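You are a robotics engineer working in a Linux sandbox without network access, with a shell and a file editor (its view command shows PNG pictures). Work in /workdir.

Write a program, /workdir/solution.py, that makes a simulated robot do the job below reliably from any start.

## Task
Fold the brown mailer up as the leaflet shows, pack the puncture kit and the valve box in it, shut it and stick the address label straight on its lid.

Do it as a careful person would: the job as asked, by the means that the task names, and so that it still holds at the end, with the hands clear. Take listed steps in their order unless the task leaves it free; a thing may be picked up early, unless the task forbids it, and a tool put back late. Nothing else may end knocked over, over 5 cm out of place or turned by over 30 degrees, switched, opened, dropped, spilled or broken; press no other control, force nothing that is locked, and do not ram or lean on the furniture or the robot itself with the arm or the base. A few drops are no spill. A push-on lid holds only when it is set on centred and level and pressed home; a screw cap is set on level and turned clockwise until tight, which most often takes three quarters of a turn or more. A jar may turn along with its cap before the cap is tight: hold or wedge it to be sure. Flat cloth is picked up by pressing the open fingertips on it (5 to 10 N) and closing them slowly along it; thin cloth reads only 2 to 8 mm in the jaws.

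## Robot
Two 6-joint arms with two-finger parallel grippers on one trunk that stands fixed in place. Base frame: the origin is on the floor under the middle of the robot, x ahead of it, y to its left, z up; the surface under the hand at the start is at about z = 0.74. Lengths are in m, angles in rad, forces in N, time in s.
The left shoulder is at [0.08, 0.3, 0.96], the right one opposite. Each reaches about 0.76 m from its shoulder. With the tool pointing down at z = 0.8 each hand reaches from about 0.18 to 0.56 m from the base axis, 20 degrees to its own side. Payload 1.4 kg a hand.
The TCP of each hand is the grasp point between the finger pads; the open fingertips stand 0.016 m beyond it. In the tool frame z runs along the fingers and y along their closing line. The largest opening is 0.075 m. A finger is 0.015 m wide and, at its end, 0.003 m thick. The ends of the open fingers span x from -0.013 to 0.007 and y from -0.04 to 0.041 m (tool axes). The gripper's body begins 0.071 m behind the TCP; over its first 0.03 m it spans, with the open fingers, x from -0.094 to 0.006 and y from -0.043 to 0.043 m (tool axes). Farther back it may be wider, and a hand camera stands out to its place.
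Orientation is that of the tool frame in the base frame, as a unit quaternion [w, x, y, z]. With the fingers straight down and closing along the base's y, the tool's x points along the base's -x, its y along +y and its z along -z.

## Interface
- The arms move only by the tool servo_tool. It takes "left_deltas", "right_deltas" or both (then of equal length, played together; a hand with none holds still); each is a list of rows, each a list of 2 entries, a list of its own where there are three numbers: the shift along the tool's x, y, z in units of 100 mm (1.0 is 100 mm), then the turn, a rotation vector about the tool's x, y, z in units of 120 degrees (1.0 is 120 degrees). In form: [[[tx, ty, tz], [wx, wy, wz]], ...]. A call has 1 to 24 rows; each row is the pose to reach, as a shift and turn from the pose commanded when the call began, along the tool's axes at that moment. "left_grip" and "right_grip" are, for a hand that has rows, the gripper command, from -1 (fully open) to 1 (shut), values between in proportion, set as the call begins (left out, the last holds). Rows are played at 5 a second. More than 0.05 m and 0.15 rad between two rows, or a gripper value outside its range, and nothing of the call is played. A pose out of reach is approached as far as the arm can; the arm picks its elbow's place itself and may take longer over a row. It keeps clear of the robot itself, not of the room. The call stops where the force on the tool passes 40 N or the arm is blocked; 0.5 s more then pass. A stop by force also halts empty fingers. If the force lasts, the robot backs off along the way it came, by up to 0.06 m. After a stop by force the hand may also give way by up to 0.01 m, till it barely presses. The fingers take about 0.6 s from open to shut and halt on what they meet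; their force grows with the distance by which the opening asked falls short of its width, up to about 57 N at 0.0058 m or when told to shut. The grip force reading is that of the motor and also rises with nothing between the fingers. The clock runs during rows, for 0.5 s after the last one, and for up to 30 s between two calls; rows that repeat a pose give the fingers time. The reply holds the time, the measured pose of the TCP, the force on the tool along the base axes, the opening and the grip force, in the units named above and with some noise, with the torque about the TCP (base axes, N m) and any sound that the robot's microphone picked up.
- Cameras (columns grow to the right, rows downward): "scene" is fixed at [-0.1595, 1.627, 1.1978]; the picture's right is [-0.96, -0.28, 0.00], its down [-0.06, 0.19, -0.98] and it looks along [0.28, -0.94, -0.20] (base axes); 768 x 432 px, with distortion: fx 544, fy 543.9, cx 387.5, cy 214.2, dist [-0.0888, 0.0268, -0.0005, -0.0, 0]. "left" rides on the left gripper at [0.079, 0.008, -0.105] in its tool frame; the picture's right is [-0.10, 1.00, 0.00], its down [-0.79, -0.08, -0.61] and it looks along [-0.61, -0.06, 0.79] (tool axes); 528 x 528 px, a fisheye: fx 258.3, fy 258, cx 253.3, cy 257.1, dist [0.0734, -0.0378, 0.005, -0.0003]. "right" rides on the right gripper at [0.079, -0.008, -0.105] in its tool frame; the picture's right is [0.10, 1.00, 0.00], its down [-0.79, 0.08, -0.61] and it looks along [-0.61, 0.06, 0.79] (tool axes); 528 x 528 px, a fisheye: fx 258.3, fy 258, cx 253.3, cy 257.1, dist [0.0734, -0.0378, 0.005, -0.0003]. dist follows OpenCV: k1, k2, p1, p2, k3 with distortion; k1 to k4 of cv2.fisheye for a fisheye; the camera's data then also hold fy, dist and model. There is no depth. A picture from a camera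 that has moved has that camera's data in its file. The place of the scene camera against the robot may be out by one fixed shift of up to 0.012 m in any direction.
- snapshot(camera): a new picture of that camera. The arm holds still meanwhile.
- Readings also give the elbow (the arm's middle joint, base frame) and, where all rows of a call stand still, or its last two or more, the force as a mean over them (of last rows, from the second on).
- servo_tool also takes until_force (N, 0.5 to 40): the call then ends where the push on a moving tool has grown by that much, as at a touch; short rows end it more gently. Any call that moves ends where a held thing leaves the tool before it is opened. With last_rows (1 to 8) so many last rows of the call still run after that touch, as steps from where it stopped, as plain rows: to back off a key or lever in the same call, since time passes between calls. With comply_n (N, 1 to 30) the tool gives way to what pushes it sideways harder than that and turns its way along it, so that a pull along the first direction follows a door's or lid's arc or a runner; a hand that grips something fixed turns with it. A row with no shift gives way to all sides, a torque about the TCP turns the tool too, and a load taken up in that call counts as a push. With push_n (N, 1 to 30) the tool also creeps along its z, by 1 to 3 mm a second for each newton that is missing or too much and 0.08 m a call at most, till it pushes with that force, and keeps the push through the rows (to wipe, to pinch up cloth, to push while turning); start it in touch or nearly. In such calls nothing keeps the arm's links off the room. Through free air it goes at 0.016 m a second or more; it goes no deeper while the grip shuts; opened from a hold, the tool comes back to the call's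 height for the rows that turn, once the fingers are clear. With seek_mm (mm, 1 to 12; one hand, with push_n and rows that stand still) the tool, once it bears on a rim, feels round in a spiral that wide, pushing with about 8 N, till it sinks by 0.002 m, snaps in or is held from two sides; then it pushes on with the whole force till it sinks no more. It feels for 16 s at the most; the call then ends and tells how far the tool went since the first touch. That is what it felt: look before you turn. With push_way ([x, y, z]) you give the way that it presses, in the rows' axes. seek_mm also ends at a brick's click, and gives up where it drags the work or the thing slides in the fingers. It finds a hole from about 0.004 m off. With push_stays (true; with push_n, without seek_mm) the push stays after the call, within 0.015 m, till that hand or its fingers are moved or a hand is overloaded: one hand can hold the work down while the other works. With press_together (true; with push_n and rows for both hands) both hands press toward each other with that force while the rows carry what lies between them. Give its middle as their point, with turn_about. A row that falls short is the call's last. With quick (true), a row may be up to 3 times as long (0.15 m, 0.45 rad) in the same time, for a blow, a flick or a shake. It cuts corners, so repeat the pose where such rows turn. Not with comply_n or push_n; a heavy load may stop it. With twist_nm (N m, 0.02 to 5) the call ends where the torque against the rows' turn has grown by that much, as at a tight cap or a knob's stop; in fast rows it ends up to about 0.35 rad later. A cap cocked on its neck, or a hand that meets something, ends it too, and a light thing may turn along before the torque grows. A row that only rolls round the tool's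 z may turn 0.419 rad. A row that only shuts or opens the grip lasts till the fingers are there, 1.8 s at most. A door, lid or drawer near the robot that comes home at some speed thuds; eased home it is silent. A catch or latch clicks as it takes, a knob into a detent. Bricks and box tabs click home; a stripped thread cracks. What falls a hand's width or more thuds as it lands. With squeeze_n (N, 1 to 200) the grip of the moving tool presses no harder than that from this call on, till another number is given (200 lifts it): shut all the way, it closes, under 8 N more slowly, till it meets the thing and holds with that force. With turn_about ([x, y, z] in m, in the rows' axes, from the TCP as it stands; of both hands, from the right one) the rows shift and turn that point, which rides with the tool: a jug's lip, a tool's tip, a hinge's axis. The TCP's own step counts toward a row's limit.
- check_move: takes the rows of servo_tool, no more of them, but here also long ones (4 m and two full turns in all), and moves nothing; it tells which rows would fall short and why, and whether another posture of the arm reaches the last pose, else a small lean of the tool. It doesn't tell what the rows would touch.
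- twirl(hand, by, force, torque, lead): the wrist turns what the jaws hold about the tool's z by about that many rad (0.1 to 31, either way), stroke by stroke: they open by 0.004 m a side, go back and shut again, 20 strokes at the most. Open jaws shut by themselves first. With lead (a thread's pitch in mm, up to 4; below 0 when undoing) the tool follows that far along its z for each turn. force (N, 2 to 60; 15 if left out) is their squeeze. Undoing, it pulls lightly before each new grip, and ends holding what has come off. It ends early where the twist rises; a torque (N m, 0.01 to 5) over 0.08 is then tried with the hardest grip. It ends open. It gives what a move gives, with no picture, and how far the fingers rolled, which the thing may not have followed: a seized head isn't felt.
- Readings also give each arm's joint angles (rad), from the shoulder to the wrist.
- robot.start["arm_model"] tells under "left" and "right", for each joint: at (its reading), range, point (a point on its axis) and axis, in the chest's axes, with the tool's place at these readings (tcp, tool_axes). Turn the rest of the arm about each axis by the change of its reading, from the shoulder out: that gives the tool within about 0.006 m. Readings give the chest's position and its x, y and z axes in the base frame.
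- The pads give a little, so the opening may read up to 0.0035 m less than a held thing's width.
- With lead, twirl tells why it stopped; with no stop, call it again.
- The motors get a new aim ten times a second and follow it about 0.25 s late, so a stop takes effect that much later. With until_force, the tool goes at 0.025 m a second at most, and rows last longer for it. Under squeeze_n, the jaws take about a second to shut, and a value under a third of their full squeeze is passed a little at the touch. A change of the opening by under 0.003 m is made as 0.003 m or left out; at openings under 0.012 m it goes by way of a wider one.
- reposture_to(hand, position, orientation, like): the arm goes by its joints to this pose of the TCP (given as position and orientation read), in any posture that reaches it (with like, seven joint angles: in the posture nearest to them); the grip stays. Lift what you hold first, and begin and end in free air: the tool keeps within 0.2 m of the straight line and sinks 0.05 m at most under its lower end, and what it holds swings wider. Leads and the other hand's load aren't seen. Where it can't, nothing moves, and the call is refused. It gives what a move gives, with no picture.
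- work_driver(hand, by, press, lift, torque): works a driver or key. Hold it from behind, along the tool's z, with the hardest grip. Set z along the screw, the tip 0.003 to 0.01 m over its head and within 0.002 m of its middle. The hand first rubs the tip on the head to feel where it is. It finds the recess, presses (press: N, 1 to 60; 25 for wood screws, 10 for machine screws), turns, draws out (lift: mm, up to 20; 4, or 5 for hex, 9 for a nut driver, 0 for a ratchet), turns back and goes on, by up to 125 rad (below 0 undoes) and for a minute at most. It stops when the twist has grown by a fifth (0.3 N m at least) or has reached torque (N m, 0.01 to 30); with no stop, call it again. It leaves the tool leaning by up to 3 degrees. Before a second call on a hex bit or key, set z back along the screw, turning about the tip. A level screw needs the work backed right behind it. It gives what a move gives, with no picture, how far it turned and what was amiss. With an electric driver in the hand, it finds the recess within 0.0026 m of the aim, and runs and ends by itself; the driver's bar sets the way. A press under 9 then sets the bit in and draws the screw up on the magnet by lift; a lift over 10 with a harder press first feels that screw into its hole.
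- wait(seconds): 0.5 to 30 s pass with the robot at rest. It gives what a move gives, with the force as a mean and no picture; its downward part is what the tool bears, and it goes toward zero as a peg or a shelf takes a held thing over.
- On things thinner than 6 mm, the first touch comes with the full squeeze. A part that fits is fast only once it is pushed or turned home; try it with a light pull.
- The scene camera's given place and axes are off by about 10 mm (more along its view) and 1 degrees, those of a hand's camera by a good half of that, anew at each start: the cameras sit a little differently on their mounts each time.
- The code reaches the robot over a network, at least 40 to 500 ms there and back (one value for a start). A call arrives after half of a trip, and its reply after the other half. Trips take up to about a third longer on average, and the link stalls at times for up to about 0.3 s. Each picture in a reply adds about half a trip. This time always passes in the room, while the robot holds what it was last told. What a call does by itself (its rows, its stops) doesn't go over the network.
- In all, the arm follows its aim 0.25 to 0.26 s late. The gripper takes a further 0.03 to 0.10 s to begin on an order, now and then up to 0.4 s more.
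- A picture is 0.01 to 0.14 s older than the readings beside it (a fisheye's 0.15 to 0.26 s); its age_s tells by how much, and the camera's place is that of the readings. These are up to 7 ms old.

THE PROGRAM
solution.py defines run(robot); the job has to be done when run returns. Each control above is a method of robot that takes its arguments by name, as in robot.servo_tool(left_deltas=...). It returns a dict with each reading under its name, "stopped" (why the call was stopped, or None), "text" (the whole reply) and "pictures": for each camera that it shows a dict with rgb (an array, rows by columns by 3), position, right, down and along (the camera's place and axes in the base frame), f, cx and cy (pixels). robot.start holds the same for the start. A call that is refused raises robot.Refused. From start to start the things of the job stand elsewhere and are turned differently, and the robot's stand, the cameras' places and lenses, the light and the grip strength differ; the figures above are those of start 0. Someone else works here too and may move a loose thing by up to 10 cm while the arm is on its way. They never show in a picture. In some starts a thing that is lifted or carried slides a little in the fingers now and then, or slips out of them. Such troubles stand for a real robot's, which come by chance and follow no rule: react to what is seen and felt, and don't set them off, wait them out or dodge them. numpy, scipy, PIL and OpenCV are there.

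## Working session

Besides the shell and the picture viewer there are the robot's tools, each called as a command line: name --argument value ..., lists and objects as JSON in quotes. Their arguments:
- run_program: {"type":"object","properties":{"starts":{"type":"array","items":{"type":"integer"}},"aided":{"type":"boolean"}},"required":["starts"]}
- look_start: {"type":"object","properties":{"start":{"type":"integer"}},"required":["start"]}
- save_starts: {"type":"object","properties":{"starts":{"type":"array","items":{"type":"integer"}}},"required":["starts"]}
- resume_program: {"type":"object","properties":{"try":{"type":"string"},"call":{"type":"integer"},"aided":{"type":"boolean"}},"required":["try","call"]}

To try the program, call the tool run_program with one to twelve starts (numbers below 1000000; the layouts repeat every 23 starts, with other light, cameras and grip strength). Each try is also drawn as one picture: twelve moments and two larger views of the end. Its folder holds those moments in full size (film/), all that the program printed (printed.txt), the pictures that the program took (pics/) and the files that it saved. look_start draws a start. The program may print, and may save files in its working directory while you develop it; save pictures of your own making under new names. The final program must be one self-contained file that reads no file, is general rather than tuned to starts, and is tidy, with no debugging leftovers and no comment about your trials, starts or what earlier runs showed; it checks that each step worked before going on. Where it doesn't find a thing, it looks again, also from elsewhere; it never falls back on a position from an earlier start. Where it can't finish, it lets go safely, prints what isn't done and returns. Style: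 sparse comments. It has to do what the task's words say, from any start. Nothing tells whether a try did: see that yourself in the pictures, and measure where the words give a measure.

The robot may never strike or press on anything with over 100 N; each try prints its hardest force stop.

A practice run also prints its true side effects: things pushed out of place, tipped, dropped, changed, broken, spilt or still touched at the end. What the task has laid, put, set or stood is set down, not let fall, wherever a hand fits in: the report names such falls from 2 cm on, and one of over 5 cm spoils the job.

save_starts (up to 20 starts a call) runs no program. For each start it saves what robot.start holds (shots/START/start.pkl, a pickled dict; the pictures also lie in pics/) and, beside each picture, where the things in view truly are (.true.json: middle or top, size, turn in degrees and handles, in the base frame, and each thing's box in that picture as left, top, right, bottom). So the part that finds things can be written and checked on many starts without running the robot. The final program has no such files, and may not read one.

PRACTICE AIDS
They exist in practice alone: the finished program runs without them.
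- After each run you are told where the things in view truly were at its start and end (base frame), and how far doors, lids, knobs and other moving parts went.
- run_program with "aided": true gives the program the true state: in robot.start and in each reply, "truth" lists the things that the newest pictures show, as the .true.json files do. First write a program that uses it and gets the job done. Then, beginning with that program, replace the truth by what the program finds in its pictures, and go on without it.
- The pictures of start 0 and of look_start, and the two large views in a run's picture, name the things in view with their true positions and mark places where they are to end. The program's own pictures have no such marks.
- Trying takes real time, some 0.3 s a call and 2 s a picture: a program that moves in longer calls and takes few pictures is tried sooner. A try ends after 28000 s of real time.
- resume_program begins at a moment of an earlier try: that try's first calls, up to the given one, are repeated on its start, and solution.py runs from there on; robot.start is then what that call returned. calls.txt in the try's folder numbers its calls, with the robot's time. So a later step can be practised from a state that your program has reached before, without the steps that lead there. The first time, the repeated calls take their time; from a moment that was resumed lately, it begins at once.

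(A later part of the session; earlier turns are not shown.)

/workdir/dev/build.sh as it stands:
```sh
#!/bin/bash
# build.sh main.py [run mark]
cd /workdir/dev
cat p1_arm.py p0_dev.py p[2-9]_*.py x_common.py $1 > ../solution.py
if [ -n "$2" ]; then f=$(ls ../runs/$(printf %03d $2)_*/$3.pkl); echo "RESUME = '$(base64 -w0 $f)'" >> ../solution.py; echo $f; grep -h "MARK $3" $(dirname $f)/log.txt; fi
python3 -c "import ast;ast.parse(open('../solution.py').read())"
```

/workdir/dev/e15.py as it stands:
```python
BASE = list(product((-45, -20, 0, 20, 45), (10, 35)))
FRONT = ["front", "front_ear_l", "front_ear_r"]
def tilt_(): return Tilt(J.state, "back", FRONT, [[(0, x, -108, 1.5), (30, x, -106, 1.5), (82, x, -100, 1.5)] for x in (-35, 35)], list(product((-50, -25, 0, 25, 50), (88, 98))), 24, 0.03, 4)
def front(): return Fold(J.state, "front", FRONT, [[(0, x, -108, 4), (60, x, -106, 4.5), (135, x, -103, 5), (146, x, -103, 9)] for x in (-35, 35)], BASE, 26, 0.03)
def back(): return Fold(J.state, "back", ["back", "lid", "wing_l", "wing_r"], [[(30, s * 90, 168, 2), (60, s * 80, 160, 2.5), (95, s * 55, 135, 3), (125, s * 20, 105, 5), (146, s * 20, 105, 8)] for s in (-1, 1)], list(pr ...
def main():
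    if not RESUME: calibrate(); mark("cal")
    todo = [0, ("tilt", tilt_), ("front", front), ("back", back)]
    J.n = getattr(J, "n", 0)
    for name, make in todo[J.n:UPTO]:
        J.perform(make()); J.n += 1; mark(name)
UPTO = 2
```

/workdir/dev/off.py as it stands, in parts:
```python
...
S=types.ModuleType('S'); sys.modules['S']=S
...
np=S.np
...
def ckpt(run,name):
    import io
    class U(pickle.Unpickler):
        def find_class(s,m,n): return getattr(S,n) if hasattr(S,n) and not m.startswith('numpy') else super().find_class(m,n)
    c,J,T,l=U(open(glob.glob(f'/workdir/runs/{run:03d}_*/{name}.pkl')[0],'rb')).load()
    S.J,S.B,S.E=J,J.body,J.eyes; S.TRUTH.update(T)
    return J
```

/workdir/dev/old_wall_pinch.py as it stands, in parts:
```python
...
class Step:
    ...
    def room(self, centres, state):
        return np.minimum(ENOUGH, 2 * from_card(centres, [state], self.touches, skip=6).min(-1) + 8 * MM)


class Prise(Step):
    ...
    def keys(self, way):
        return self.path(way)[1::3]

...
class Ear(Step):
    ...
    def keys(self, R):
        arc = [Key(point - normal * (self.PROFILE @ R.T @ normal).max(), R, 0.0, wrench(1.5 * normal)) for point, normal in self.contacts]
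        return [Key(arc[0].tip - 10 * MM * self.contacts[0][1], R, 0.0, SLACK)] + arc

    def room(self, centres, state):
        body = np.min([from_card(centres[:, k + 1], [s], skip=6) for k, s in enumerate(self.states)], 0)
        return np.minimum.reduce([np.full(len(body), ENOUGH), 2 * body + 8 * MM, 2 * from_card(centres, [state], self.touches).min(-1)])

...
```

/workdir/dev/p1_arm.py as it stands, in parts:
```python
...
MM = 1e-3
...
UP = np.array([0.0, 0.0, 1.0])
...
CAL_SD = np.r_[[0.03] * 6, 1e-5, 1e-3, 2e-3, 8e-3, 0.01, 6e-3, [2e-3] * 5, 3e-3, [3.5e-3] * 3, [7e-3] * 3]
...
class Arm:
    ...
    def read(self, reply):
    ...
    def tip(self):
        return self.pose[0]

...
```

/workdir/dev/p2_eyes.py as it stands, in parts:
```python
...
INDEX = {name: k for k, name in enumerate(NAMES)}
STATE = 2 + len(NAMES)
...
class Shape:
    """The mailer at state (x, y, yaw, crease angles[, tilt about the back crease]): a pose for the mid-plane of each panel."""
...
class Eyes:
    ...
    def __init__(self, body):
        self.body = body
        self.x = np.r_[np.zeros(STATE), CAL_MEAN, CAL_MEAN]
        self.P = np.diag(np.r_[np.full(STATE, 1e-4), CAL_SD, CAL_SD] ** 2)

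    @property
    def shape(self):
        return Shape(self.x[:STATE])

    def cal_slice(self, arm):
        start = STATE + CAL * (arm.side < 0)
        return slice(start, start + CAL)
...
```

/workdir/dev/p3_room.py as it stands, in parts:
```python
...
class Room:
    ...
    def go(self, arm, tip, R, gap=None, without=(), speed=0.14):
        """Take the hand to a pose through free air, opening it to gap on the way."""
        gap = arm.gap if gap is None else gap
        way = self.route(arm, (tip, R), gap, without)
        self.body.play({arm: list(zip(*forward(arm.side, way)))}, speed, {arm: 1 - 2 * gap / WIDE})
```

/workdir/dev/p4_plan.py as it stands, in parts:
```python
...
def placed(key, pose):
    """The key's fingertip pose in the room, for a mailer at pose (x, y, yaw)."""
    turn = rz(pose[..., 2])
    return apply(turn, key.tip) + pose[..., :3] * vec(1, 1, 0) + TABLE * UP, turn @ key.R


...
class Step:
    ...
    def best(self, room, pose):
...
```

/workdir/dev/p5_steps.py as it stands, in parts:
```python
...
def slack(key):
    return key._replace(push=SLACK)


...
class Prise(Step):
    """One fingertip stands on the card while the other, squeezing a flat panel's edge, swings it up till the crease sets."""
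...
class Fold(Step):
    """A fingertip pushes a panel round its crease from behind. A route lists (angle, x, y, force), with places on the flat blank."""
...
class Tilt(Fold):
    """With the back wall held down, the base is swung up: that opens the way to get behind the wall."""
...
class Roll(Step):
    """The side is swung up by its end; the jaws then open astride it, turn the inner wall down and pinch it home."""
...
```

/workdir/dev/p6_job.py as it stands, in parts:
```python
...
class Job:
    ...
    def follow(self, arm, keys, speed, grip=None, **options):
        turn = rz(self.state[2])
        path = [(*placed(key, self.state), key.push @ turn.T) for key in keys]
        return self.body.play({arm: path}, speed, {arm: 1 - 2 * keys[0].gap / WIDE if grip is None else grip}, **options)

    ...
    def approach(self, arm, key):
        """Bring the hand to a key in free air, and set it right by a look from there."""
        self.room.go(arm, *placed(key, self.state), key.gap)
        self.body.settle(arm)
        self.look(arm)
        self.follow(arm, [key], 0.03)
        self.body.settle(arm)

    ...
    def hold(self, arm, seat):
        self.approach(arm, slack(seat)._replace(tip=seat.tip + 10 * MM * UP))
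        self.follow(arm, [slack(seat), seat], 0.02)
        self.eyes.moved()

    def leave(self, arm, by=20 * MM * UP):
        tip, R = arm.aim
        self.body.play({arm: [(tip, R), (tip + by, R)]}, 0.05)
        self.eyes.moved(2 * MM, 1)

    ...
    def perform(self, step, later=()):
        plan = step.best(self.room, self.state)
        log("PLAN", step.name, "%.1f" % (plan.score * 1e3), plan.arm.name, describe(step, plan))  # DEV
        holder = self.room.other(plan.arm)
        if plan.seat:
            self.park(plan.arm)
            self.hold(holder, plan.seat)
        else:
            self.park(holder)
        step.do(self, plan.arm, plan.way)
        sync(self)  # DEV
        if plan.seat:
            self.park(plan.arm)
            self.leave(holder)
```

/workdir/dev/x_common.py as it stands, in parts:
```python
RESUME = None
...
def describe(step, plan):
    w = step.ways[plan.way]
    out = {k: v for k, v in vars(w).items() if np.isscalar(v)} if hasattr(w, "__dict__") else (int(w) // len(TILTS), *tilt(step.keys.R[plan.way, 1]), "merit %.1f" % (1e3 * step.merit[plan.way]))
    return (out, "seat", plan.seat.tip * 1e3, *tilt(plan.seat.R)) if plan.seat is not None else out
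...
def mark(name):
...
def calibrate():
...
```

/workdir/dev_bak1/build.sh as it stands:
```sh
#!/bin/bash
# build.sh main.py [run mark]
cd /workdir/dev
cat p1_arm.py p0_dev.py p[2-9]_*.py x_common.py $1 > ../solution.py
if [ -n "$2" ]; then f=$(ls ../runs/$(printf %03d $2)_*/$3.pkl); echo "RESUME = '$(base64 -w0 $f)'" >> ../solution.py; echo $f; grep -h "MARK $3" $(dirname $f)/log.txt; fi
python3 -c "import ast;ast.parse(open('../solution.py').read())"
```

```bash
cd /workdir/dev; cat lg.sh; ./lg.sh . 80
```

```text
#!/bin/bash
# lg.sh [from-pattern] [max lines]
d=$(ls -d /workdir/runs/* | sort | tail -1); [ -n "$3" ] && d=$(ls -d /workdir/runs/$3*)
awk -v p="${1:-.}" '$0 ~ p {f=1} f' $d/log.txt | grep -v "^ *route\| snap [a-z]* $" | cut -c1-190 | sed 's/  */ /g' | head -${2:-80}
PLAN back 24.8 right ((0, 'b', [0.34, -0.47, 0.81], 'cam', [-0.94, -0.17, 0.3], 'merit 22.1'), 'seat', array([-44.4, 98.5, 5. ]), 'b', [-0.34, 0.24, 0.91], 'cam', [-0.94, -0.09, -0.33])
32 r [ 132.2 -201.4 160.9] e [ 7. 116.4 -69.1] F [1. 1. 0.] g 74.7/0 w[-5.2 8.5 66.1] 
33 r [ 123.8 -315.9 230.6] e [-1.5 1.9 0.6] F [2. 1. 1.] g 74.7/0 
34 l [-41.4 102.9 18.8] e [2.9 4.4 3.8] F [-1. -0. 0.] g 0.0/45 
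35 l [-46.8 97.9 13.2] e [-2.4 -0.6 -1.8] F [-0. 1. 2.] g 0.0/45 
36 l [-46.1 97.4 13.2] e [-1.7 -1.1 -1.7] F [-3. -0. -1.] g 0.0/45 
 fit 174 off [-6.9 2.7] 1.3 {}
38 l [-47.2 96.8 11.4] e [-2.9 -1.8 -3.6] F [ 1. 1. -1.] g 0.0/45 
39 l [-46.6 97.5 12.5] e [-2.2 -1. -2.5] F [ 2. 1. -1.] g 0.0/45 
40 l [-43.4 99.1 16.2] e [1. 0.5 1.2] F [-0. 1. -0.] g 0.0/44 
41 l [-41.6 93.9 6.1] e [ 2.8 -4.6 1.1] F [ 2. 1. 24.] g 0.0/44 w[-1.6 -1. -0.2] mailer=(389, -19, 742, -42, 0)
42 r [ -27.7 -107. 17.6] e [ 0.6 0.1 -0.5] F [ 1. -1. 1.] g 30.3/0 
 fit 173 off [-7.3 4.5] 1.0 {}
44 r [ -29.7 -108.4 17.3] e [-1.4 -1.3 -0.8] F [ 1. 1. -2.] g 30.3/0 
45 r [ -30.1 -109. 11.8] e [-1.7 -2. 1.7] F [ 1. -3. 8.] g 30.3/0 
46 r [ -31.4 -103.1 11.6] e [ 1.1 -3.4 1.5] F [ 2. -6. 7.] g 30.3/0 
49 r [-35.1 -98.6 37.1] e [-0.1 -6.5 -3.7] F [ 2. -3. -2.] g 30.3/2 w[-1.8 0.1 -0.1] mailer=(389, -18, 749, -42, 7) front=14 back=7 outer_l=1
 bear 2.0
50 r [-35.7 -87.5 70.1] e [-0.7 -7.4 -5.8] F [-0. -5. -2.] g 30.7/2 w[-2.2 0.1 0. ] mailer=(390, -17, 759, -42, 17) front=20 back=16
 bear 2.9
51 r [-33.4 -52.3 112.9] e [1.6 9. 6.5] F [-0. -2. -3.] g 30.3/1 w[ 1.6 -0.6 -0.3] mailer=(397, -10, 779, -42, 37) front=19 back=36
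 bear 4.1
52 r [-33.4 -31.9 133. ] e [1.6 4.2 0.8] F [-2. -3. -1.] g 30.3/0 mailer=(402, -4, 787, -42, 47) front=16 back=47
 bear 2.5
53 r [-33.1 -6.2 151.2] e [1.9 1.2 0.1] F [-1. -3. -1.] g 30.3/1 mailer=(408, 3, 794, -42, 58) front=15 back=58
 bear 2.0
54 r [-33.4 24.8 164.8] e [1.6 1.7 1.3] F [-1. -3. -1.] g 30.3/0 mailer=(416, 12, 800, -42, 70) back=70
 bear 1.8
55 r [-34.1 55.7 171. ] e [0.9 0.5 1.7] F [-1. -5. -0.] g 30.3/1 mailer=(424, 20, 802, -42, 81) back=81
 bear 1.5
58 r [-36.1 -80.5 75.6] e [-1.1 -0.5 -0.4] F [-1. 1. 1.] g 30.3/0 mailer=(394, -13, 772, -42, 30) front=10 back=29
59 r [-20.8 -99.5 106.8] e [ 0.5 -0.6 -1.6] F [-1. 0. -2.] g 30.3/0 mailer=(393, -13, 772, -42, 29)
 SYNC {'front': 10, 'back': 29}
61 r [ 124.9 -325. 228.2] e [-1.3 -0. -1.8] F [-1. -0. -1.] g 30.3/0 outer_l=2
62 l [-42.5 92.2 25.7] e [1.6 0.1 1. ] F [ 0. 0. -1.] g 0.0/44 mailer=(394, -13, 773, -42, 30) back=30 outer_l=1
MARK tilt 62
```

View /workdir/runs/035_start13/film.png

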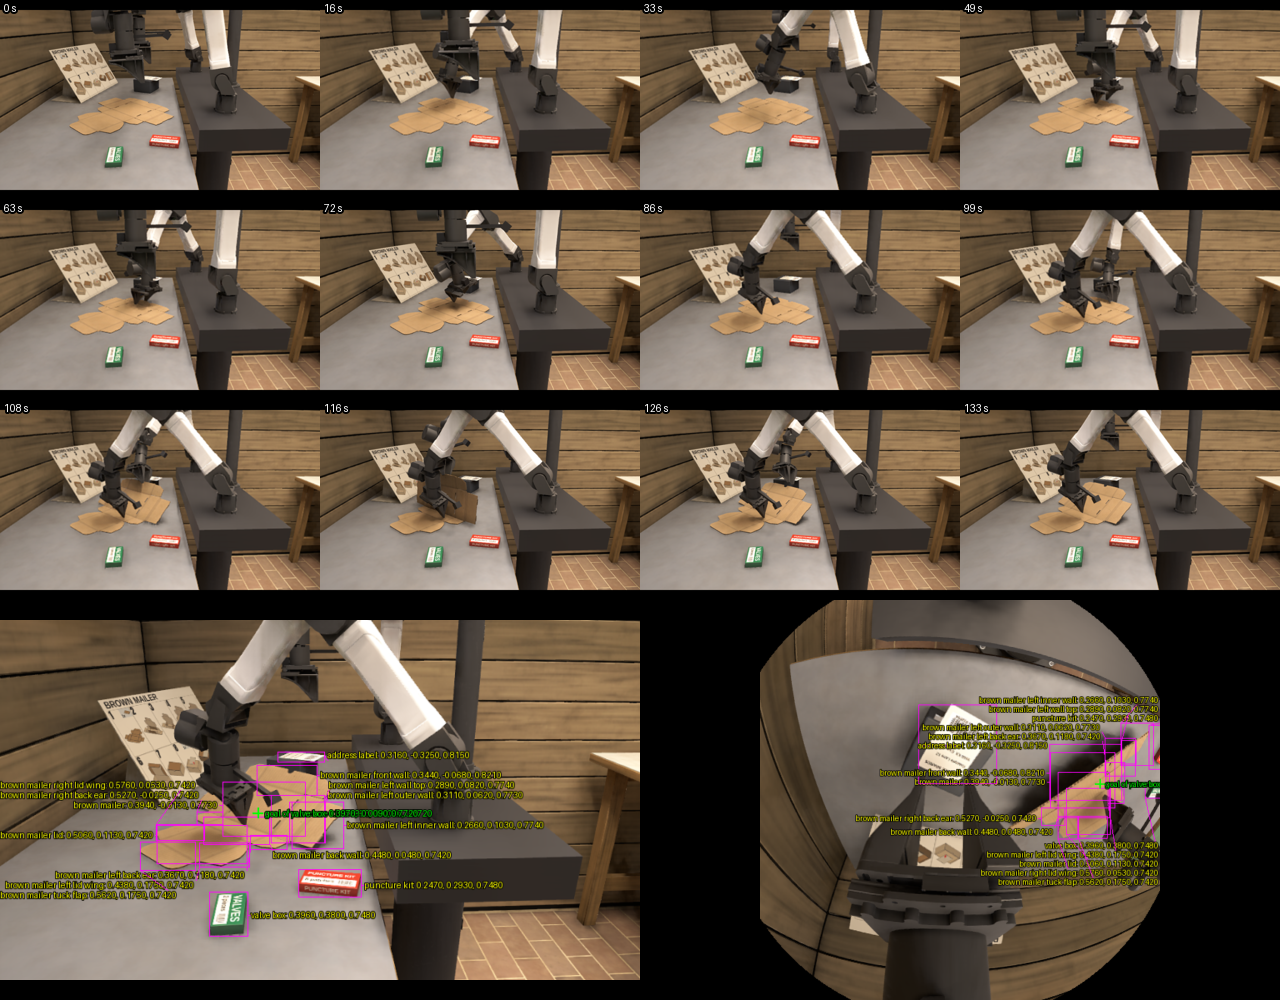

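```bash
cd /workdir/dev; cat off.py; python3 - <<'E'
import re
p='p2_eyes.py'; s=open(p).read()
s=s.replace('''        self.P = np.diag(np.r_[np.full(STATE, 1e-4), CAL_SD, CAL_SD] ** 2)

    @property
    def shape(self):
        return Shape(self.x[:STATE])
''','''        self.P = np.diag(np.r_[np.full(STATE, 1e-4), CAL_SD, CAL_SD] ** 2)

    rocked = False

    @property
    def shape(self):
        return Shape(np.r_[self.x[:STATE], self.x[2 + INDEX["back"]]] if self.rocked else self.x[:STATE])
''')
open(p,'w').write(s)
p='p6_job.py'; s=open(p).read()
s=s.replace('''        self.approach(arm, slack(seat)._replace(tip=seat.tip + 10 * MM * UP))
        self.follow(arm, [slack(seat), seat], 0.02)
''','''        above = slack(seat)._replace(tip=seat.tip + 10 * MM * UP)
        if self.eyes.rocked:
            self.room.go(arm, *placed(above._replace(tip=seat.tip + 60 * MM * UP), self.state), 0)
            self.follow(arm, [above], 0.03)
            self.eyes.rocked = False
        self.approach(arm, above)
        self.follow(arm, [slack(seat), seat], 0.02)
''')
s=s.replace('''            self.leave(holder)
''','''            self.leave(holder)
        self.eyes.rocked = isinstance(step, Tilt)
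''')
open(p,'w').write(s)
E
sed -i 's/^UPTO = 2/UPTO = 4/; s/    J.n = getattr(J, "n", 0)/    J.n = getattr(J, "n", 0); E.rocked = J.n == 2/' e15.py; ./build.sh e15.py 35 tilt
```

```text
# offline helpers: load solution as module with a fake robot
import pickle,sys,os,json,glob,time,types
os.chdir('/workdir/tmp')
S=types.ModuleType('S'); sys.modules['S']=S
exec(compile(open('/workdir/solution.py').read(),'solution.py','exec'),S.__dict__)
np=S.np
S.log=print
def truth(n):
    T={}
    for f in glob.glob(f'/workdir/shots/{n}/**/*.true.json',recursive=True):
        d=json.load(open(f))
        for t in (d if isinstance(d,list) else d['things']): T[t['name']]=t
    return T
def job(n,true=True):
    r=types.SimpleNamespace(start=pickle.load(open(f'/workdir/shots/{n}/start.pkl','rb')))
    J=S.Job(r); T=truth(n)
    if true:
        t=T['address label']; T['label feeder']=dict(centre=np.array(t['centre'])+S.rz(np.radians(t['yaw']))@[0,0.026,0],yaw=t['yaw'])
        t=T['brown mailer']; J.eyes.moved(0.003,1,(t['centre'][0],t['centre'][1],np.radians(t['yaw'])))
        for name,key,size in (("feeder","label feeder",(0.125,0.125,0.08)),("kit","puncture kit",(0.095,0.05,0.016)),("valves","valve box",(0.085,0.045,0.016))):
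            if key in T: J.room.blocks[name]=S.Block(*T[key]['centre'][:2],np.radians(T[key]['yaw']),size)
    return J,T
def why(J,arm,keys,st):
    q=S.inverse(arm.side,*S.placed(keys,st)); c=S.balls(arm.side,q,keys.gap)
    out={'lee':round(float(S.leeway(q).min()),2)}
    for n,d in [('shelf',S.SHELF.distance(c)-0.012),('table',np.where(np.arange(c.shape[-2])>=S.FINGERS,c[...,2]-S.TABLE,1))]+[(n,b.distance(c)) for n,b in J.room.blocks.items()]:
        d=d-S.RADII; i=np.unravel_index(d.argmin(),d.shape); 
        if d.min()<0.03: out[n]=(round(d.min()*1e3),tuple(map(int,i)))
    return out
def ckpt(run,name):
    import io
    class U(pickle.Unpickler):
        def find_class(s,m,n): return getattr(S,n) if hasattr(S,n) and not m.startswith('numpy') else super().find_class(m,n)
    c,J,T,l=U(open(glob.glob(f'/workdir/runs/{run:03d}_*/{name}.pkl')[0],'rb')).load()
    S.J,S.B,S.E=J,J.body,J.eyes; S.TRUTH.update(T)
    return J
../runs/035_start13/tilt.pkl
MARK tilt 62
```

resume_program --try "runs/035_start13" --call 62 --aided true

```text
start 13: the program ran to its end; ended at 239 s after 54 calls; force stops 0; side effects: spares box right side is still touched; picture: runs/036_start13/film.png
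truly, at the start (base frame, m): brown mailer middle [0.39, -0.017, 0.741], turned -42.0 degrees; puncture kit middle [0.247, 0.293, 0.748], turned 168.0 degrees; brown mailer inside top [0.393, -0.014, 0.743], turned -42.0 degrees; valve box middle [0.396, 0.38, 0.748], turned 95.0 degrees; address label middle [0.316, -0.325, 0.815], turned -114.0 degrees; brown mailer front wall middle [0.331, -0.083, 0.741], turned to 0.0 degrees (shut 90.0, open 0.0); brown mailer right front ear middle [0.412, -0.154, 0.741], turned to -0.0 degrees (shut 90.0, open 0.0); brown mailer left front ear middle [0.252, -0.012, 0.741], turned to -0.0 degrees (shut 90.0, open 0.0); brown mailer left back ear middle [0.368, 0.12, 0.741], turned to 0.0 degrees (shut 90.0, open 0.0); brown mailer left lid wing middle [0.44, 0.177, 0.741], turned to 0.0 degrees (shut 90.0, open 0.0); brown mailer left inner wall middle [0.261, 0.097, 0.741], turned to 0.0 degrees (shut 90.0, open 0.0); brown mailer right outer wall middle [0.473, -0.091, 0.741], turned to 0.0 degrees (shut 90.0, open 0.0); brown mailer left wall top middle [0.284, 0.077, 0.741], turned to 0.0 degrees (shut 90.0, open 0.0); brown mailer left outer wall middle [0.307, 0.057, 0.741], turned to 0.0 degrees (shut 90.0, open 0.0); brown mailer right wall top middle [0.496, -0.111, 0.741], turned to 0.0 degrees (shut 90.0, open 0.0); label feeder middle [0.34, -0.335, 0.777], turned -114.0 degrees
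truly, at the end (base frame, m): brown mailer middle [0.387, -0.018, 0.753], turned -42.0 degrees; puncture kit middle [0.247, 0.293, 0.748], turned 168.0 degrees; brown mailer inside top [0.389, -0.014, 0.755], turned -42.0 degrees; valve box middle [0.396, 0.38, 0.748], turned 95.0 degrees; address label middle [0.316, -0.325, 0.815], turned -114.0 degrees; brown mailer right wall top middle [0.493, -0.112, 0.759], turned to 0.5 degrees (shut 90.0, open 0.0); brown mailer right outer wall middle [0.47, -0.091, 0.758], turned to -0.0 degrees (shut 90.0, open 0.0); brown mailer right inner wall middle [0.515, -0.132, 0.761], turned to -0.0 degrees (shut 90.0, open 0.0); brown mailer right front ear middle [0.422, -0.136, 0.79], turned to -7.1 degrees (shut 90.0, open 0.0); brown mailer right back ear middle [0.512, -0.036, 0.777], turned to -5.0 degrees (shut 90.0, open 0.0); brown mailer front wall middle [0.345, -0.063, 0.786], turned to 84.4 degrees (shut 90.0, open 0.0); brown mailer right lid wing middle [0.51, -0.011, 0.866], turned to 0.0 degrees (shut 90.0, open 0.0); brown mailer back wall middle [0.431, 0.033, 0.775], turned to 82.0 degrees (shut 90.0, open 0.0); brown mailer lid middle [0.441, 0.05, 0.86], turned to 1.2 degrees (shut 90.0, open 0.0); brown mailer left outer wall middle [0.304, 0.056, 0.749], turned to 0.7 degrees (shut 90.0, open 0.0); brown mailer left front ear middle [0.263, 0.006, 0.781], turned to -7.1 degrees (shut 90.0, open 0.0)
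truly, parts that move: brown mailer front wall turns from 90 (shut) to 0 (open) degrees: 0 at the start, 0 to 143.2 on the way, 84.4 at the end; brown mailer right front ear turns from 90 (shut) to 0 (open) degrees: -0 at the start, -19.6 to -0 on the way, -7.1 at the end; brown mailer left front ear turns from 90 (shut) to 0 (open) degrees: -0 at the start, -19.6 to -0 on the way, -7.1 at the end; brown mailer left back ear turns from 90 (shut) to 0 (open) degrees: 0 at the start, -17.4 to 0.1 on the way, -5 at the end; brown mailer left lid wing turns from 90 (shut) to 0 (open) degrees: 0 at the start, -0.3 to 3.9 on the way, -0.3 at the end; brown mailer left inner wall turns from 90 (shut) to 0 (open) degrees: 0 at the start, 0 to 0 on the way, -0 at the end; brown mailer right outer wall turns from 90 (shut) to 0 (open) degrees: 0 at the start, 0 to 2.1 on the way, -0 at the end; brown mailer left wall top turns from 90 (shut) to 0 (open) degrees: 0 at the start, 0 to 0 on the way, -0 at the end
mark front 91
mark back 116
```

```bash
cd /workdir/dev; ./lg.sh . 120
```

```text
PLAN front 25.2 right ((0, 'b', [0.34, -0.47, 0.81], 'cam', [-0.94, -0.17, 0.3], 'merit 22.3'), 'seat', array([-39.4, 35.5, 5. ]), 'b', [-0.34, 0.24, 0.91], 'cam', [-0.94, -0.09, -0.33])
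63 l [-39.8 35.4 65. ] e [-0.4 -0.1 -0. ] F [ 2. 1. -1.] g 0.0/45 outer_r=1
64 l [-38.9 33.1 17.6] e [ 0.5 -2.4 2.7] F [ 2. -1. 2.] g 0.0/44 mailer=(389, -18, 755, -42, 12)
65 l [-39. 33. 17.6] e [ 0.4 -2.5 2.6] F [-0. 1. 1.] g 0.0/45 mailer=(388, -19, 741, -42, 0) back=32
66 l [-40.1 34.8 14.2] e [-0.8 -0.7 -0.8] F [-3. -1. 1.] g 0.0/44 
 fit 107 off [-5.3 4.7] 1.2 {}
68 l [-39.6 36. 13.1] e [-0.3 0.4 -1.9] F [ 3. 1. -1.] g 0.0/45 
69 l [-37.4 28. 4.3] e [ 2. -7.5 -0.7] F [ 3. 1. 27.] g 0.0/44 
70 r [ -29.8 -108.4 16. ] e [-0.9 -2.1 -2.4] F [-0. -1. 1.] g 30.3/0 
71 r [ -27.9 -105. 18.3] e [ 1.1 1.3 -0. ] F [-2. -0. -0.] g 30.3/0 
 fit 126 off [-6.6 3.5] 1.1 {}
73 r [ -28.6 -107.3 17.1] e [ 0.4 -1. -1.3] F [ 1. 2. -2.] g 30.3/0 
74 r [ -30.2 -108.5 11.1] e [-1.2 -2.2 0.8] F [ 0. -2. 5.] g 30.3/0 
75 r [ -32.5 -100.8 10.2] e [ 0.6 -2.3 -0.1] F [ 0. -5. 2.] g 30.3/1 
78 r [-35.3 -93.7 25.9] e [-0.3 -2.1 0.5] F [ 1. -6. -4.] g 30.7/3 mailer=(388, -19, 742, -42, 0) front=31
 bear 5.2
79 r [-35.7 -79.4 42.4] e [-0.7 1.1 1.8] F [ 0. -5. -3.] g 30.7/1 mailer=(388, -19, 741, -42, 0) front=54
 bear 4.8
80 r [-35.7 -70.2 48.1] e [-0.7 -3.7 -1.3] F [-0. -5. -4.] g 30.7/2 mailer=(388, -19, 742, -42, 0) front=66
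 bear 4.5
81 r [-35.8 -53. 52.4] e [-0.8 -0.5 0.1] F [-0. -4. 0.] g 30.7/1 mailer=(388, -19, 741, -42, 0) front=91
 bear 5.1
82 r [-36.1 -38.6 51.2] e [-1.1 -0.1 0.7] F [ 0. -6. 2.] g 30.3/2 front=110
 bear 5.3
83 r [-36.6 -25.6 45. ] e [-1.6 0.5 0.5] F [-1. -4. 3.] g 30.3/0 front=130 outer_l=0 outer_r=0
 bear 5.5
84 r [-36.5 -17.4 38.4] e [-1.5 -1.5 3.5] F [ 1. -11. 11.] g 30.3/1 front=143 front_ear_l=-16 front_ear_r=-16
 bear 9.6
85 snap scene front=142
87 r [-35.8 -65.9 48.9] e [-0.8 0.6 -0.5] F [ 1. 2. -1.] g 30.3/0 front=84 front_ear_l=-7 front_ear_r=-7
88 r [-21.4 -85.2 81.4] e [-0. 0. -0.6] F [ 0. -0. -2.] g 30.3/0 
 SYNC {'front': 84, 'back': 32, 'front_ear_r': -7, 'front_ear_l': -7}
90 r [ 124.4 -316.5 230. ] e [-1.6 0.6 0. ] F [-1. -0. -2.] g 30.3/0 
91 l [-39.7 37.1 25.3] e [ 0.8 -2. 0.4] F [ 1. -1. -1.] g 0.0/44 mailer=(388, -19, 742, -42, 0)
MARK front 91
PLAN back 13.5 left ((0, 'b', [-0.63, 0.4, 0.66], 'cam', [-0.69, -0.68, -0.24], 'merit 8.8'), 'seat', array([129.1, -10.8, 4.5]), 'b', [0.4, -0.63, 0.66], 'cam', [-0.68, -0.69, -0.24])
92 l [-314.7 202. 233.8] e [2.4 3.4 3.8] F [1. 1. 0.] g 0.0/45 
93 r [129.6 -10.7 15.9] e [0.5 0.2 1.4] F [-2. -2. 1.] g 0.0/41 
 fit 77 off [-6.1 3.1] 1.9 {}
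95 r [129.4 -10.5 16.1] e [0.3 0.3 1.6] F [-3. -3. 1.] g 0.0/42 
96 r [124.8 -4.3 13.1] e [-4.3 6.5 8.6] F [ 2. -1. 24.] g 0.0/42 w[3.9 2.1 1.5] 
97 l [-96.1 180.7 25.7] e [ 0.7 -0.1 -0.9] F [-1. -0. 1.] g 0.0/44 
 fit 76 off [-6.9 3.6] 1.7 {}
99 l [-95.7 180.4 27.1] e [ 1.1 -0.4 0.4] F [-1. -1. 0.] g 0.0/45 
100 l [-89.5 165.9 28.8] e [-0.2 -3.6 -0. ] F [-0. 1. -2.] g 0.0/45 back=37
103 l [-85.8 144.1 58.9] e [-2. -7.1 1.1] F [ 1. 2. -0.] g 0.0/44 w[-1.3 0.3 -0.5] mailer=(388, -19, 744, -42, 1) wing_l=1 outer_r=1 lid=1 back=49
 bear 2.4
104 l [-79.7 114. 76.9] e [-3.1 -3.6 -3.3] F [ 1. 3. -1.] g 0.0/44 mailer=(388, -19, 745, -42, 2) wing_l=4 outer_r=2 back_ear_r=-1 lid=2 back=62
 bear 1.1
105 l [-68.6 86.9 81.8] e [-3.6 4.9 -1. ] F [-3. 5. 2.] g 0.0/44 wing_l=0 lid=1 back=77
 bear 1.0
106 l [-57.7 57.2 68.5] e [-5.3 -2.6 -4.6] F [-1. 1. 1.] g 0.0/45 mailer=(388, -19, 742, -42, 0) outer_r=0 lid=2 back=101
 bear 2.3
107 l [-31.2 46.2 54.2] e [ 2.2 0.5 -0.4] F [-2. 3. 2.] g 0.0/45 back=114
 bear 2.8
108 l [-26.5 30.2 39.1] e [-6.5 -7.8 0.6] F [-5. 2. 7.] g 0.0/44 w[-1.5 1.2 -0.6] mailer=(388, -19, 741, -42, 0) back=137 back_ear_r=-3 back_ear_l=-2
 bear 4.3
109 l [-24.7 26.7 37.1] e [-4.7 -2. 6.5] F [-5. 4. 11.] g 0.0/45 w[-1.9 0.1 -0.3] back=141 back_ear_r=-8 back_ear_l=-8
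 bear 5.5
110 snap scene back_ear_r=-9
112 l [-76.6 117.3 78.2] e [ 0. -0.2 -2. ] F [-1. -1. 0.] g 0.0/45 mailer=(387, -19, 741, -42, 0) back_ear_l=-5 back_ear_r=-5 lid=1 back=84
113 l [-100.9 133. 105.7] e [ 0.8 -0.7 -1.1] F [-0. -0. -1.] g 0.0/45 
 SYNC {'front': 83, 'back': 84, 'front_ear_r': -7, 'back_ear_r': -5, 'front_ear_l': -7, 'back_ear_l': -5}
115 l [-315.9 199.6 228.5] e [ 0.5 0.3 -1.5] F [ 0. -0. -1.] g 0.0/44 
116 r [127.8 -4.6 23.7] e [-1.6 2.6 -0.6] F [ 2. 1. -1.] g 0.0/43 mailer=(387, -18, 753, -42, 6) back=82 outer_l=1
MARK back 116
```

View /workdir/runs/036_start13/film.png

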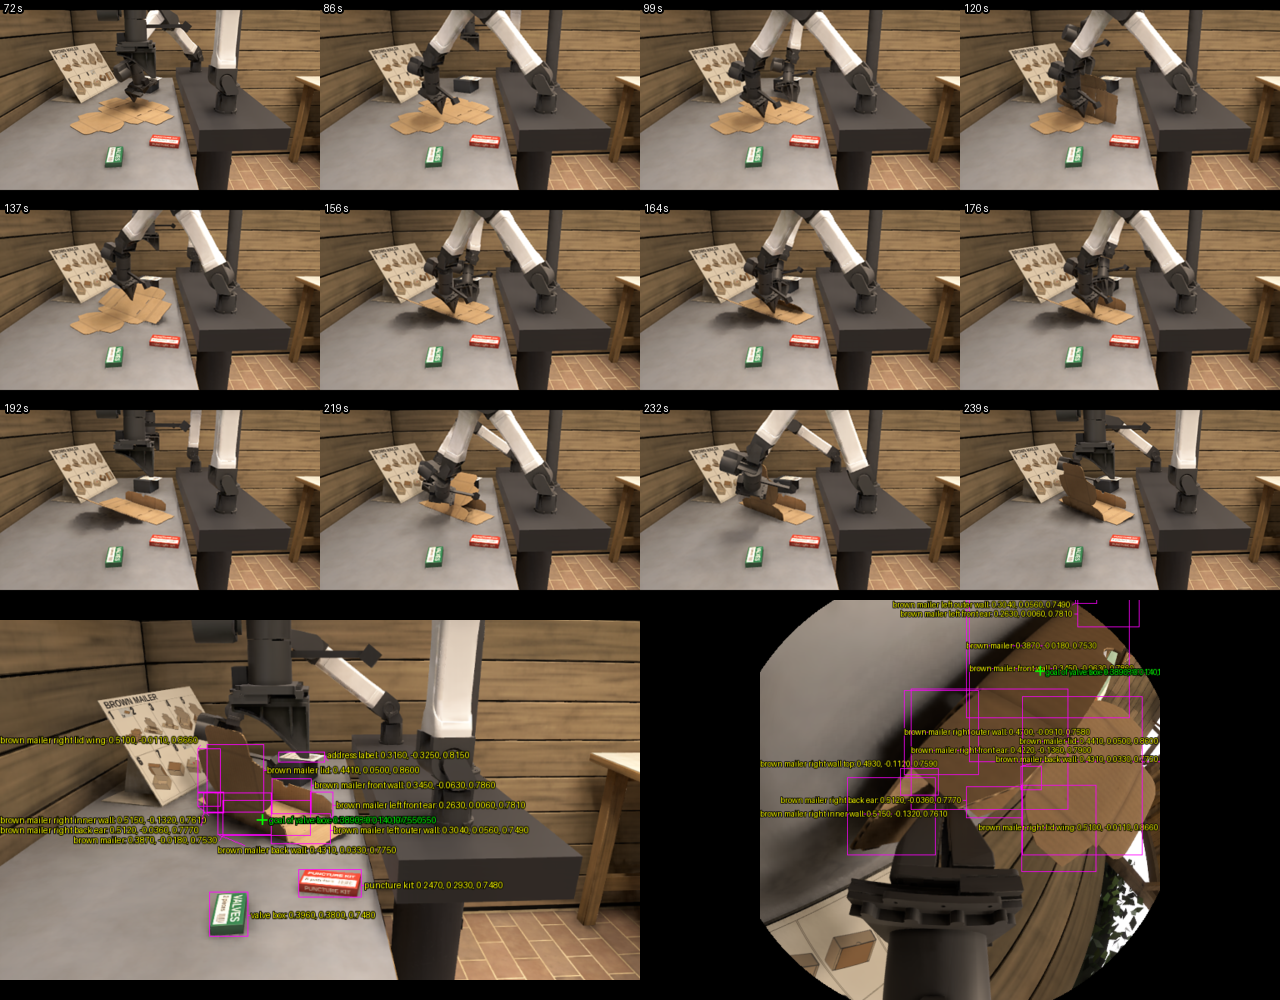

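```bash
cd /workdir/runs/036_start13; ls . film pics | head -80; cat ../../dev/show.py
```

```text
.:
back.pkl
calls.txt
film
film.png
front.pkl
log.txt
ov_067_l.jpg
ov_072_r.jpg
ov_094_r.jpg
ov_098_l.jpg
pics
printed.txt
rec.pkl
solution.py

film:
00_72s.png
01_86s.png
02_99s.png
03_120s.png
04_137s.png
05_156s.png
06_164s.png
07_176s.png
08_192s.png
09_219s.png
10_232s.png
11_239s.png

pics:
088_left.json
088_left.png
094_right.json
094_right.png
099_scene.json
099_scene.png
100_right.json
100_right.png
109_scene.json
109_scene.png
114_scene.json
114_scene.png
120_right.json
120_right.png
125_left.json
125_left.png
128_scene.json
128_scene.png
129_left.json
129_left.png
138_scene.json
138_scene.png
143_scene.json
143_scene.png
import sys,glob,cv2,numpy as np,os
def last(): return sorted(glob.glob('/workdir/runs/*'),key=lambda d:int(os.path.basename(d).split('_')[0]))[-1]
if __name__=='__main__':
    # show.py [run] [first] [last] [cols] [size]
    a=sys.argv[1:]+[None]*5
    d=last() if a[0] in (None,'-') else glob.glob(f'/workdir/runs/{int(a[0]):03d}_*')[0]
    fs=[f for f in sorted(glob.glob(d+'/pics/*.png')) if not os.path.basename(f).startswith('000')]
    fs=fs[int(a[1] or 0):int(a[2]) if a[2] not in (None,'-') else None]; cols=int(a[3] or 4); S=int(a[4] or 440)
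    ims=[]
    for f in fs:
        im=cv2.imread(f)
        if 'scene' in f:
            im=im[:,120:552]
        else: im=im[::-1,::-1]
        im=cv2.resize(im,(S,S),interpolation=cv2.INTER_AREA); cv2.putText(im,os.path.basename(f)[:-4],(3,16),0,0.55,(0,255,255),1); ims.append(im)
    while len(ims)%cols: ims.append(ims[0]*0)
    cv2.imwrite('/workdir/tmp/a.png',np.vstack([np.hstack(ims[i:i+cols]) for i in range(0,len(ims),cols)]))
    print(d,len(fs))
```

```bash
cd /workdir/runs/036_start13; python3 -c "
import cv2,numpy as np
f=cv2.imread('film.png'); print(f.shape)
a=cv2.resize(f[780:930,830:1060],None,fx=3,fy=3,interpolation=cv2.INTER_CUBIC)
b=cv2.imread('pics/120_right.png'); b=cv2.resize(b[230:380,140:370],None,fx=3,fy=3,interpolation=cv2.INTER_CUBIC)
im=np.hstack([a,b]); im=(255*(im/255.)**0.6).astype(np.uint8)
cv2.imwrite('/workdir/tmp/a.png',im)"; cat printed.txt | tail; tail -5 calls.txt
```

```text
(1000, 1280, 3)
mark front 91
mark back 116
112 230.1 s servo_tool
113 232.1 s servo_tool
114 232.1 s snapshot
115 235.6 s servo_tool
116 239.3 s servo_tool
```

View /workdir/tmp/a.png

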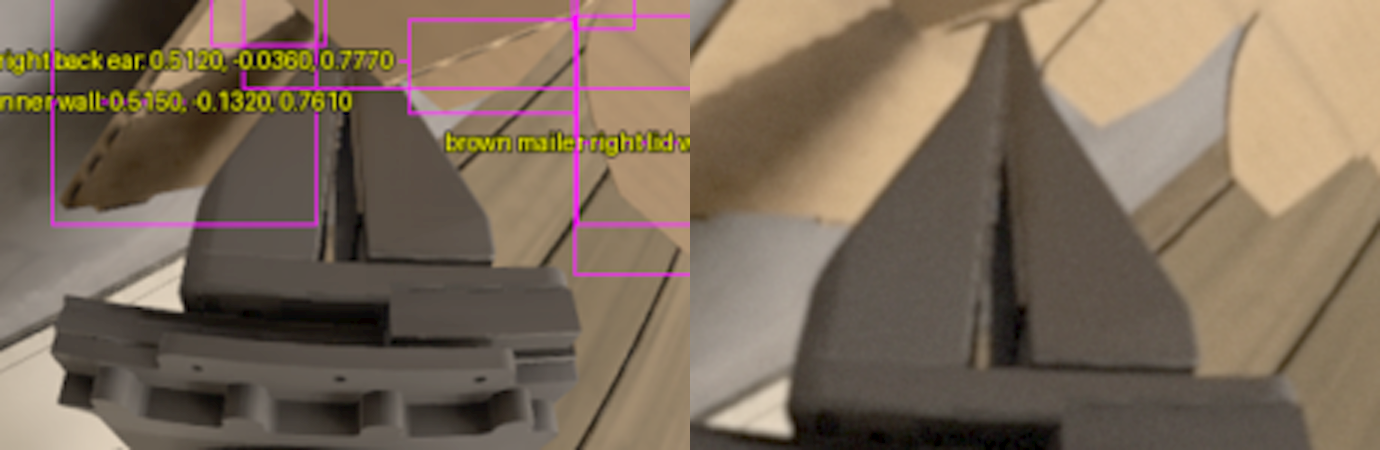

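```bash
cd /workdir/dev; python3 - <<'E'
p='p6_job.py'; s=open(p).read()
s=s.replace('''            self.leave(holder)
''','''            self.leave(holder, -0.03 * holder.aim[1][:, 2])
''')
open(p,'w').write(s)
E
cat > e15.py <<'E'
BASE = list(product((-45, -20, 0, 20, 45), (10, 35)))
FRONT = ["front", "front_ear_l", "front_ear_r"]
def tilt_(): return Tilt(J.state, "back", FRONT, [[(0, x, -108, 1.5), (30, x, -106, 1.5), (82, x, -100, 1.5)] for x in (-35, 35)], list(product((-50, -25, 0, 25, 50), (88, 98))), 20, 0.03, 4)
def front(): return Fold(J.state, "front", FRONT, [[(0, x, -108, 4), (60, x, -106, 4.5), (135, x, -103, 5), (146, x, -103, 9)] for x in (-35, 35)], BASE, 24, 0.03)
def back(): return Fold(J.state, "back", ["back", "lid", "wing_l", "wing_r"], [[(30, s * 90, 168, 1.5), (60, s * 80, 160, 1.5), (95, s * 55, 135, 2), (125, s * 20, 105, 4), (146, s * 20, 105, 7)] for s in (-1, 1)], list(product((-115, 115), (-40, -15))), 14)
def ear(name):
    sx, sy = 1 if name[-1] == "r" else -1, 1 if name[0] == "b" else -1
    return Fold(J.state, name, [name], [[(0, sx * x, sy * 98, 1), (155, sx * x, sy * 98, 1.5)] for x in (112, 120)], list(product((-45, -20, 0, 20, 45), (-30, 0, 25))), 10, dwell=3)
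def prise(end): return Prise(J.state, "top" + end, 0 if end == "_r" else 180, 141.7, 56.9, (0,), 42)
def main():
    if not RESUME: calibrate(); mark("cal")
    todo = [0, ("tilt", tilt_), ("front", front), ("back", back)] + [(n, partial(ear, n)) for n in ("front_ear_l", "front_ear_r", "back_ear_l", "back_ear_r")]
    for end in ("_r", "_l"): todo += [("prise" + end, partial(prise, end)), ("roll" + end, lambda end=end: Roll(J.state, end))]
    J.n = getattr(J, "n", 0); E.rocked = J.n == 2
    for name, make in todo[J.n:UPTO]:
        J.perform(make()); J.n += 1; mark(name)
UPTO = 8
E
./build.sh e15.py 36 front; cat > /workdir/tmp/t1.py <<'E'
exec(open('/workdir/dev/off.py').read())
J=ckpt(36,'back')
for n in ("front_ear_l", "front_ear_r", "back_ear_l", "back_ear_r"):
    t=time.time(); st=S.ear(n); p=st.best(J.room,J.state); print(n,len(st.ways),round(p.score*1e3,1),p.arm.name,S.describe(st,p),time.time()-t)
    print(st.keys.tip[p.way]*1e3)
E
python3 /workdir/tmp/t1.py
```

```text
../runs/036_start13/front.pkl
MARK front 91
front_ear_l 120 25.0 left ((0, 'b', [-0.17, 0.38, 0.91], 'cam', [-0.86, 0.39, -0.33], 'merit 23.1'), 'seat', array([ 45., -30.,   3.]), 'b', [0.22, -0.13, 0.97], 'cam', [-0.5, -0.87, 0.0]) 2.9761126041412354
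[[-110.   -95.7   44.7]
 [-109.4  -88.4   35.2]
 [-114.5  -70.    37.3]
 [-111.6  -53.9   39.1]
 [-104.8  -42.6   40.4]
 [ -92.4  -34.7   41.3]
 [ -77.4  -32.9   41.5]
 [ -63.3  -37.8   40.9]
 [ -53.5  -46.9   39.9]]
front_ear_r 120 26.0 right ((0, 'b', [-0.17, -0.38, 0.91], 'cam', [-0.86, -0.39, -0.33], 'merit 22.5'), 'seat', array([-40.4,   0. ,   6.9]), 'b', [-0.64, -0.0, 0.77], 'cam', [-0.77, 0.0, -0.64]) 2.9878158569335938
[[107.4 -91.8  46.2]
 [111.  -75.4  36.6]
 [111.9 -60.9  38.3]
 [108.9 -50.5  39.5]
 [103.6 -42.   40.5]
 [ 94.3 -34.9  41.3]
 [ 80.8 -31.8  41.6]
 [ 69.1 -32.7  41.5]
 [ 57.5 -38.4  40.9]]
back_ear_l 56 14.3 left ((0, 'b', [-0.58, 0.06, 0.81], 'cam', [-0.32, 0.9, -0.3], 'merit 12.7'), 'seat', array([ 20. , -24.4,   5.1]), 'b', [-0.0, -0.34, 0.94], 'cam', [-0.0, -0.94, -0.34]) 2.8814053535461426
[[-116.6   94.5   44.3]
 [-110.7   81.9   35.9]
 [-113.6   65.5   37.8]
 [-109.1   50.5   39.5]
 [ -99.5   39.8   40.7]
 [ -86.7   34.2   41.3]
 [ -73.2   34.3   41.3]
 [ -63.1   37.9   40.9]
 [ -54.2   45.3   40.1]]
back_ear_r 56 24.5 right ((1, 'b', [0.34, -0.66, 0.66], 'cam', [-0.94, -0.24, 0.24], 'merit 20.6'), 'seat', array([-44.4,  -4.9,   6.3]), 'b', [-0.65, 0.37, 0.66], 'cam', [-0.1, 0.82, -0.56]) 2.805765390396118
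[[120.5 100.3  40.9]
 [117.4  96.4  34.3]
 [123.9  71.5  37.1]
 [119.1  49.9  39.6]
 [105.7  34.   41.4]
 [ 89.8  26.4  42.2]
 [ 73.3  25.9  42.3]
 [ 57.5  32.3  41.6]
 [ 45.5  45.1  40.1]]
```

resume_program --try "runs/036_start13" --call 91 --aided true

```text
start 13: the program ran to its end; ended at 441 s after 139 calls; force stops 0; side effects: none; picture: runs/037_start13/film.png
truly, at the start (base frame, m): brown mailer middle [0.39, -0.017, 0.741], turned -42.0 degrees; puncture kit middle [0.247, 0.293, 0.748], turned 168.0 degrees; brown mailer inside top [0.393, -0.014, 0.743], turned -42.0 degrees; valve box middle [0.396, 0.38, 0.748], turned 95.0 degrees; address label middle [0.316, -0.325, 0.815], turned -114.0 degrees; brown mailer front wall middle [0.331, -0.083, 0.741], turned to 0.0 degrees (shut 90.0, open 0.0); brown mailer right front ear middle [0.412, -0.154, 0.741], turned to -0.0 degrees (shut 90.0, open 0.0); brown mailer left front ear middle [0.252, -0.012, 0.741], turned to -0.0 degrees (shut 90.0, open 0.0); brown mailer left back ear middle [0.368, 0.12, 0.741], turned to 0.0 degrees (shut 90.0, open 0.0); brown mailer left lid wing middle [0.44, 0.177, 0.741], turned to 0.0 degrees (shut 90.0, open 0.0); brown mailer left inner wall middle [0.261, 0.097, 0.741], turned to 0.0 degrees (shut 90.0, open 0.0); brown mailer right outer wall middle [0.473, -0.091, 0.741], turned to 0.0 degrees (shut 90.0, open 0.0); brown mailer left wall top middle [0.284, 0.077, 0.741], turned to 0.0 degrees (shut 90.0, open 0.0); brown mailer left outer wall middle [0.307, 0.057, 0.741], turned to 0.0 degrees (shut 90.0, open 0.0); brown mailer right wall top middle [0.496, -0.111, 0.741], turned to 0.0 degrees (shut 90.0, open 0.0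); label feeder middle [0.34, -0.335, 0.777], turned -114.0 degrees
truly, at the end (base frame, m): brown mailer middle [0.397, -0.008, 0.741], turned -37.0 degrees; puncture kit middle [0.247, 0.293, 0.748], turned 168.0 degrees; brown mailer inside top [0.399, -0.005, 0.743], turned -37.0 degrees; valve box middle [0.396, 0.38, 0.748], turned 95.0 degrees; address label middle [0.316, -0.325, 0.815], turned -114.0 degrees; brown mailer left back ear middle [0.359, 0.083, 0.777], turned to 79.3 degrees (shut 90.0, open 0.0); brown mailer left outer wall middle [0.308, 0.059, 0.742], turned to 0.5 degrees (shut 90.0, open 0.0); brown mailer left front ear middle [0.273, 0.006, 0.768], turned to 1.5 degrees (shut 90.0, open 0.0); brown mailer front wall middle [0.358, -0.06, 0.769], turned to 84.5 degrees (shut 90.0, open 0.0); brown mailer left wall top middle [0.284, 0.077, 0.742], turned to 1.1 degrees (shut 90.0, open 0.0); brown mailer back wall middle [0.442, 0.051, 0.766], turned to 62.2 degrees (shut 90.0, open 0.0); brown mailer left inner wall middle [0.26, 0.096, 0.743], turned to 0.1 degrees (shut 90.0, open 0.0); brown mailer left lid wing middle [0.394, 0.14, 0.844], turned to -0.3 degrees (shut 90.0, open 0.0); brown mailer lid middle [0.467, 0.084, 0.843], turned to -0.9 degrees (shut 90.0, open 0.0); brown mailer right back ear middle [0.492, -0.018, 0.777], turned to 86.6 degrees (shut 90.0, open 0.0); brown mailer right outer wall middle [0.485, -0.076, 0.741], turned to -0.0 degrees (shut 90.0, open 0.0)
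truly, parts that move: brown mailer front wall turns from 90 (shut) to 0 (open) degrees: 0 at the start, 0 to 143.2 on the way, 84.5 at the end; brown mailer right front ear turns from 90 (shut) to 0 (open) degrees: -0 at the start, -19.6 to 19.9 on the way, 5.9 at the end; brown mailer left front ear turns from 90 (shut) to 0 (open) degrees: -0 at the start, -19.6 to 15.4 on the way, 1.5 at the end; brown mailer left back ear turns from 90 (shut) to 0 (open) degrees: 0 at the start, -6.4 to 138.8 on the way, 79.3 at the end; brown mailer left lid wing turns from 90 (shut) to 0 (open) degrees: 0 at the start, -0.3 to 3.7 on the way, -0.3 at the end; brown mailer left inner wall turns from 90 (shut) to 0 (open) degrees: 0 at the start, 0 to 0.1 on the way, 0.1 at the end; brown mailer right outer wall turns from 90 (shut) to 0 (open) degrees: 0 at the start, -4.7 to 2 on the way, -0 at the end; brown mailer left wall top turns from 90 (shut) to 0 (open) degrees: 0 at the start, 0 to 1.2 on the way, 1.1 at the end
mark back 116
mark front_ear_l 144
mark front_ear_r 170
mark back_ear_l 200
mark back_ear_r 230
```

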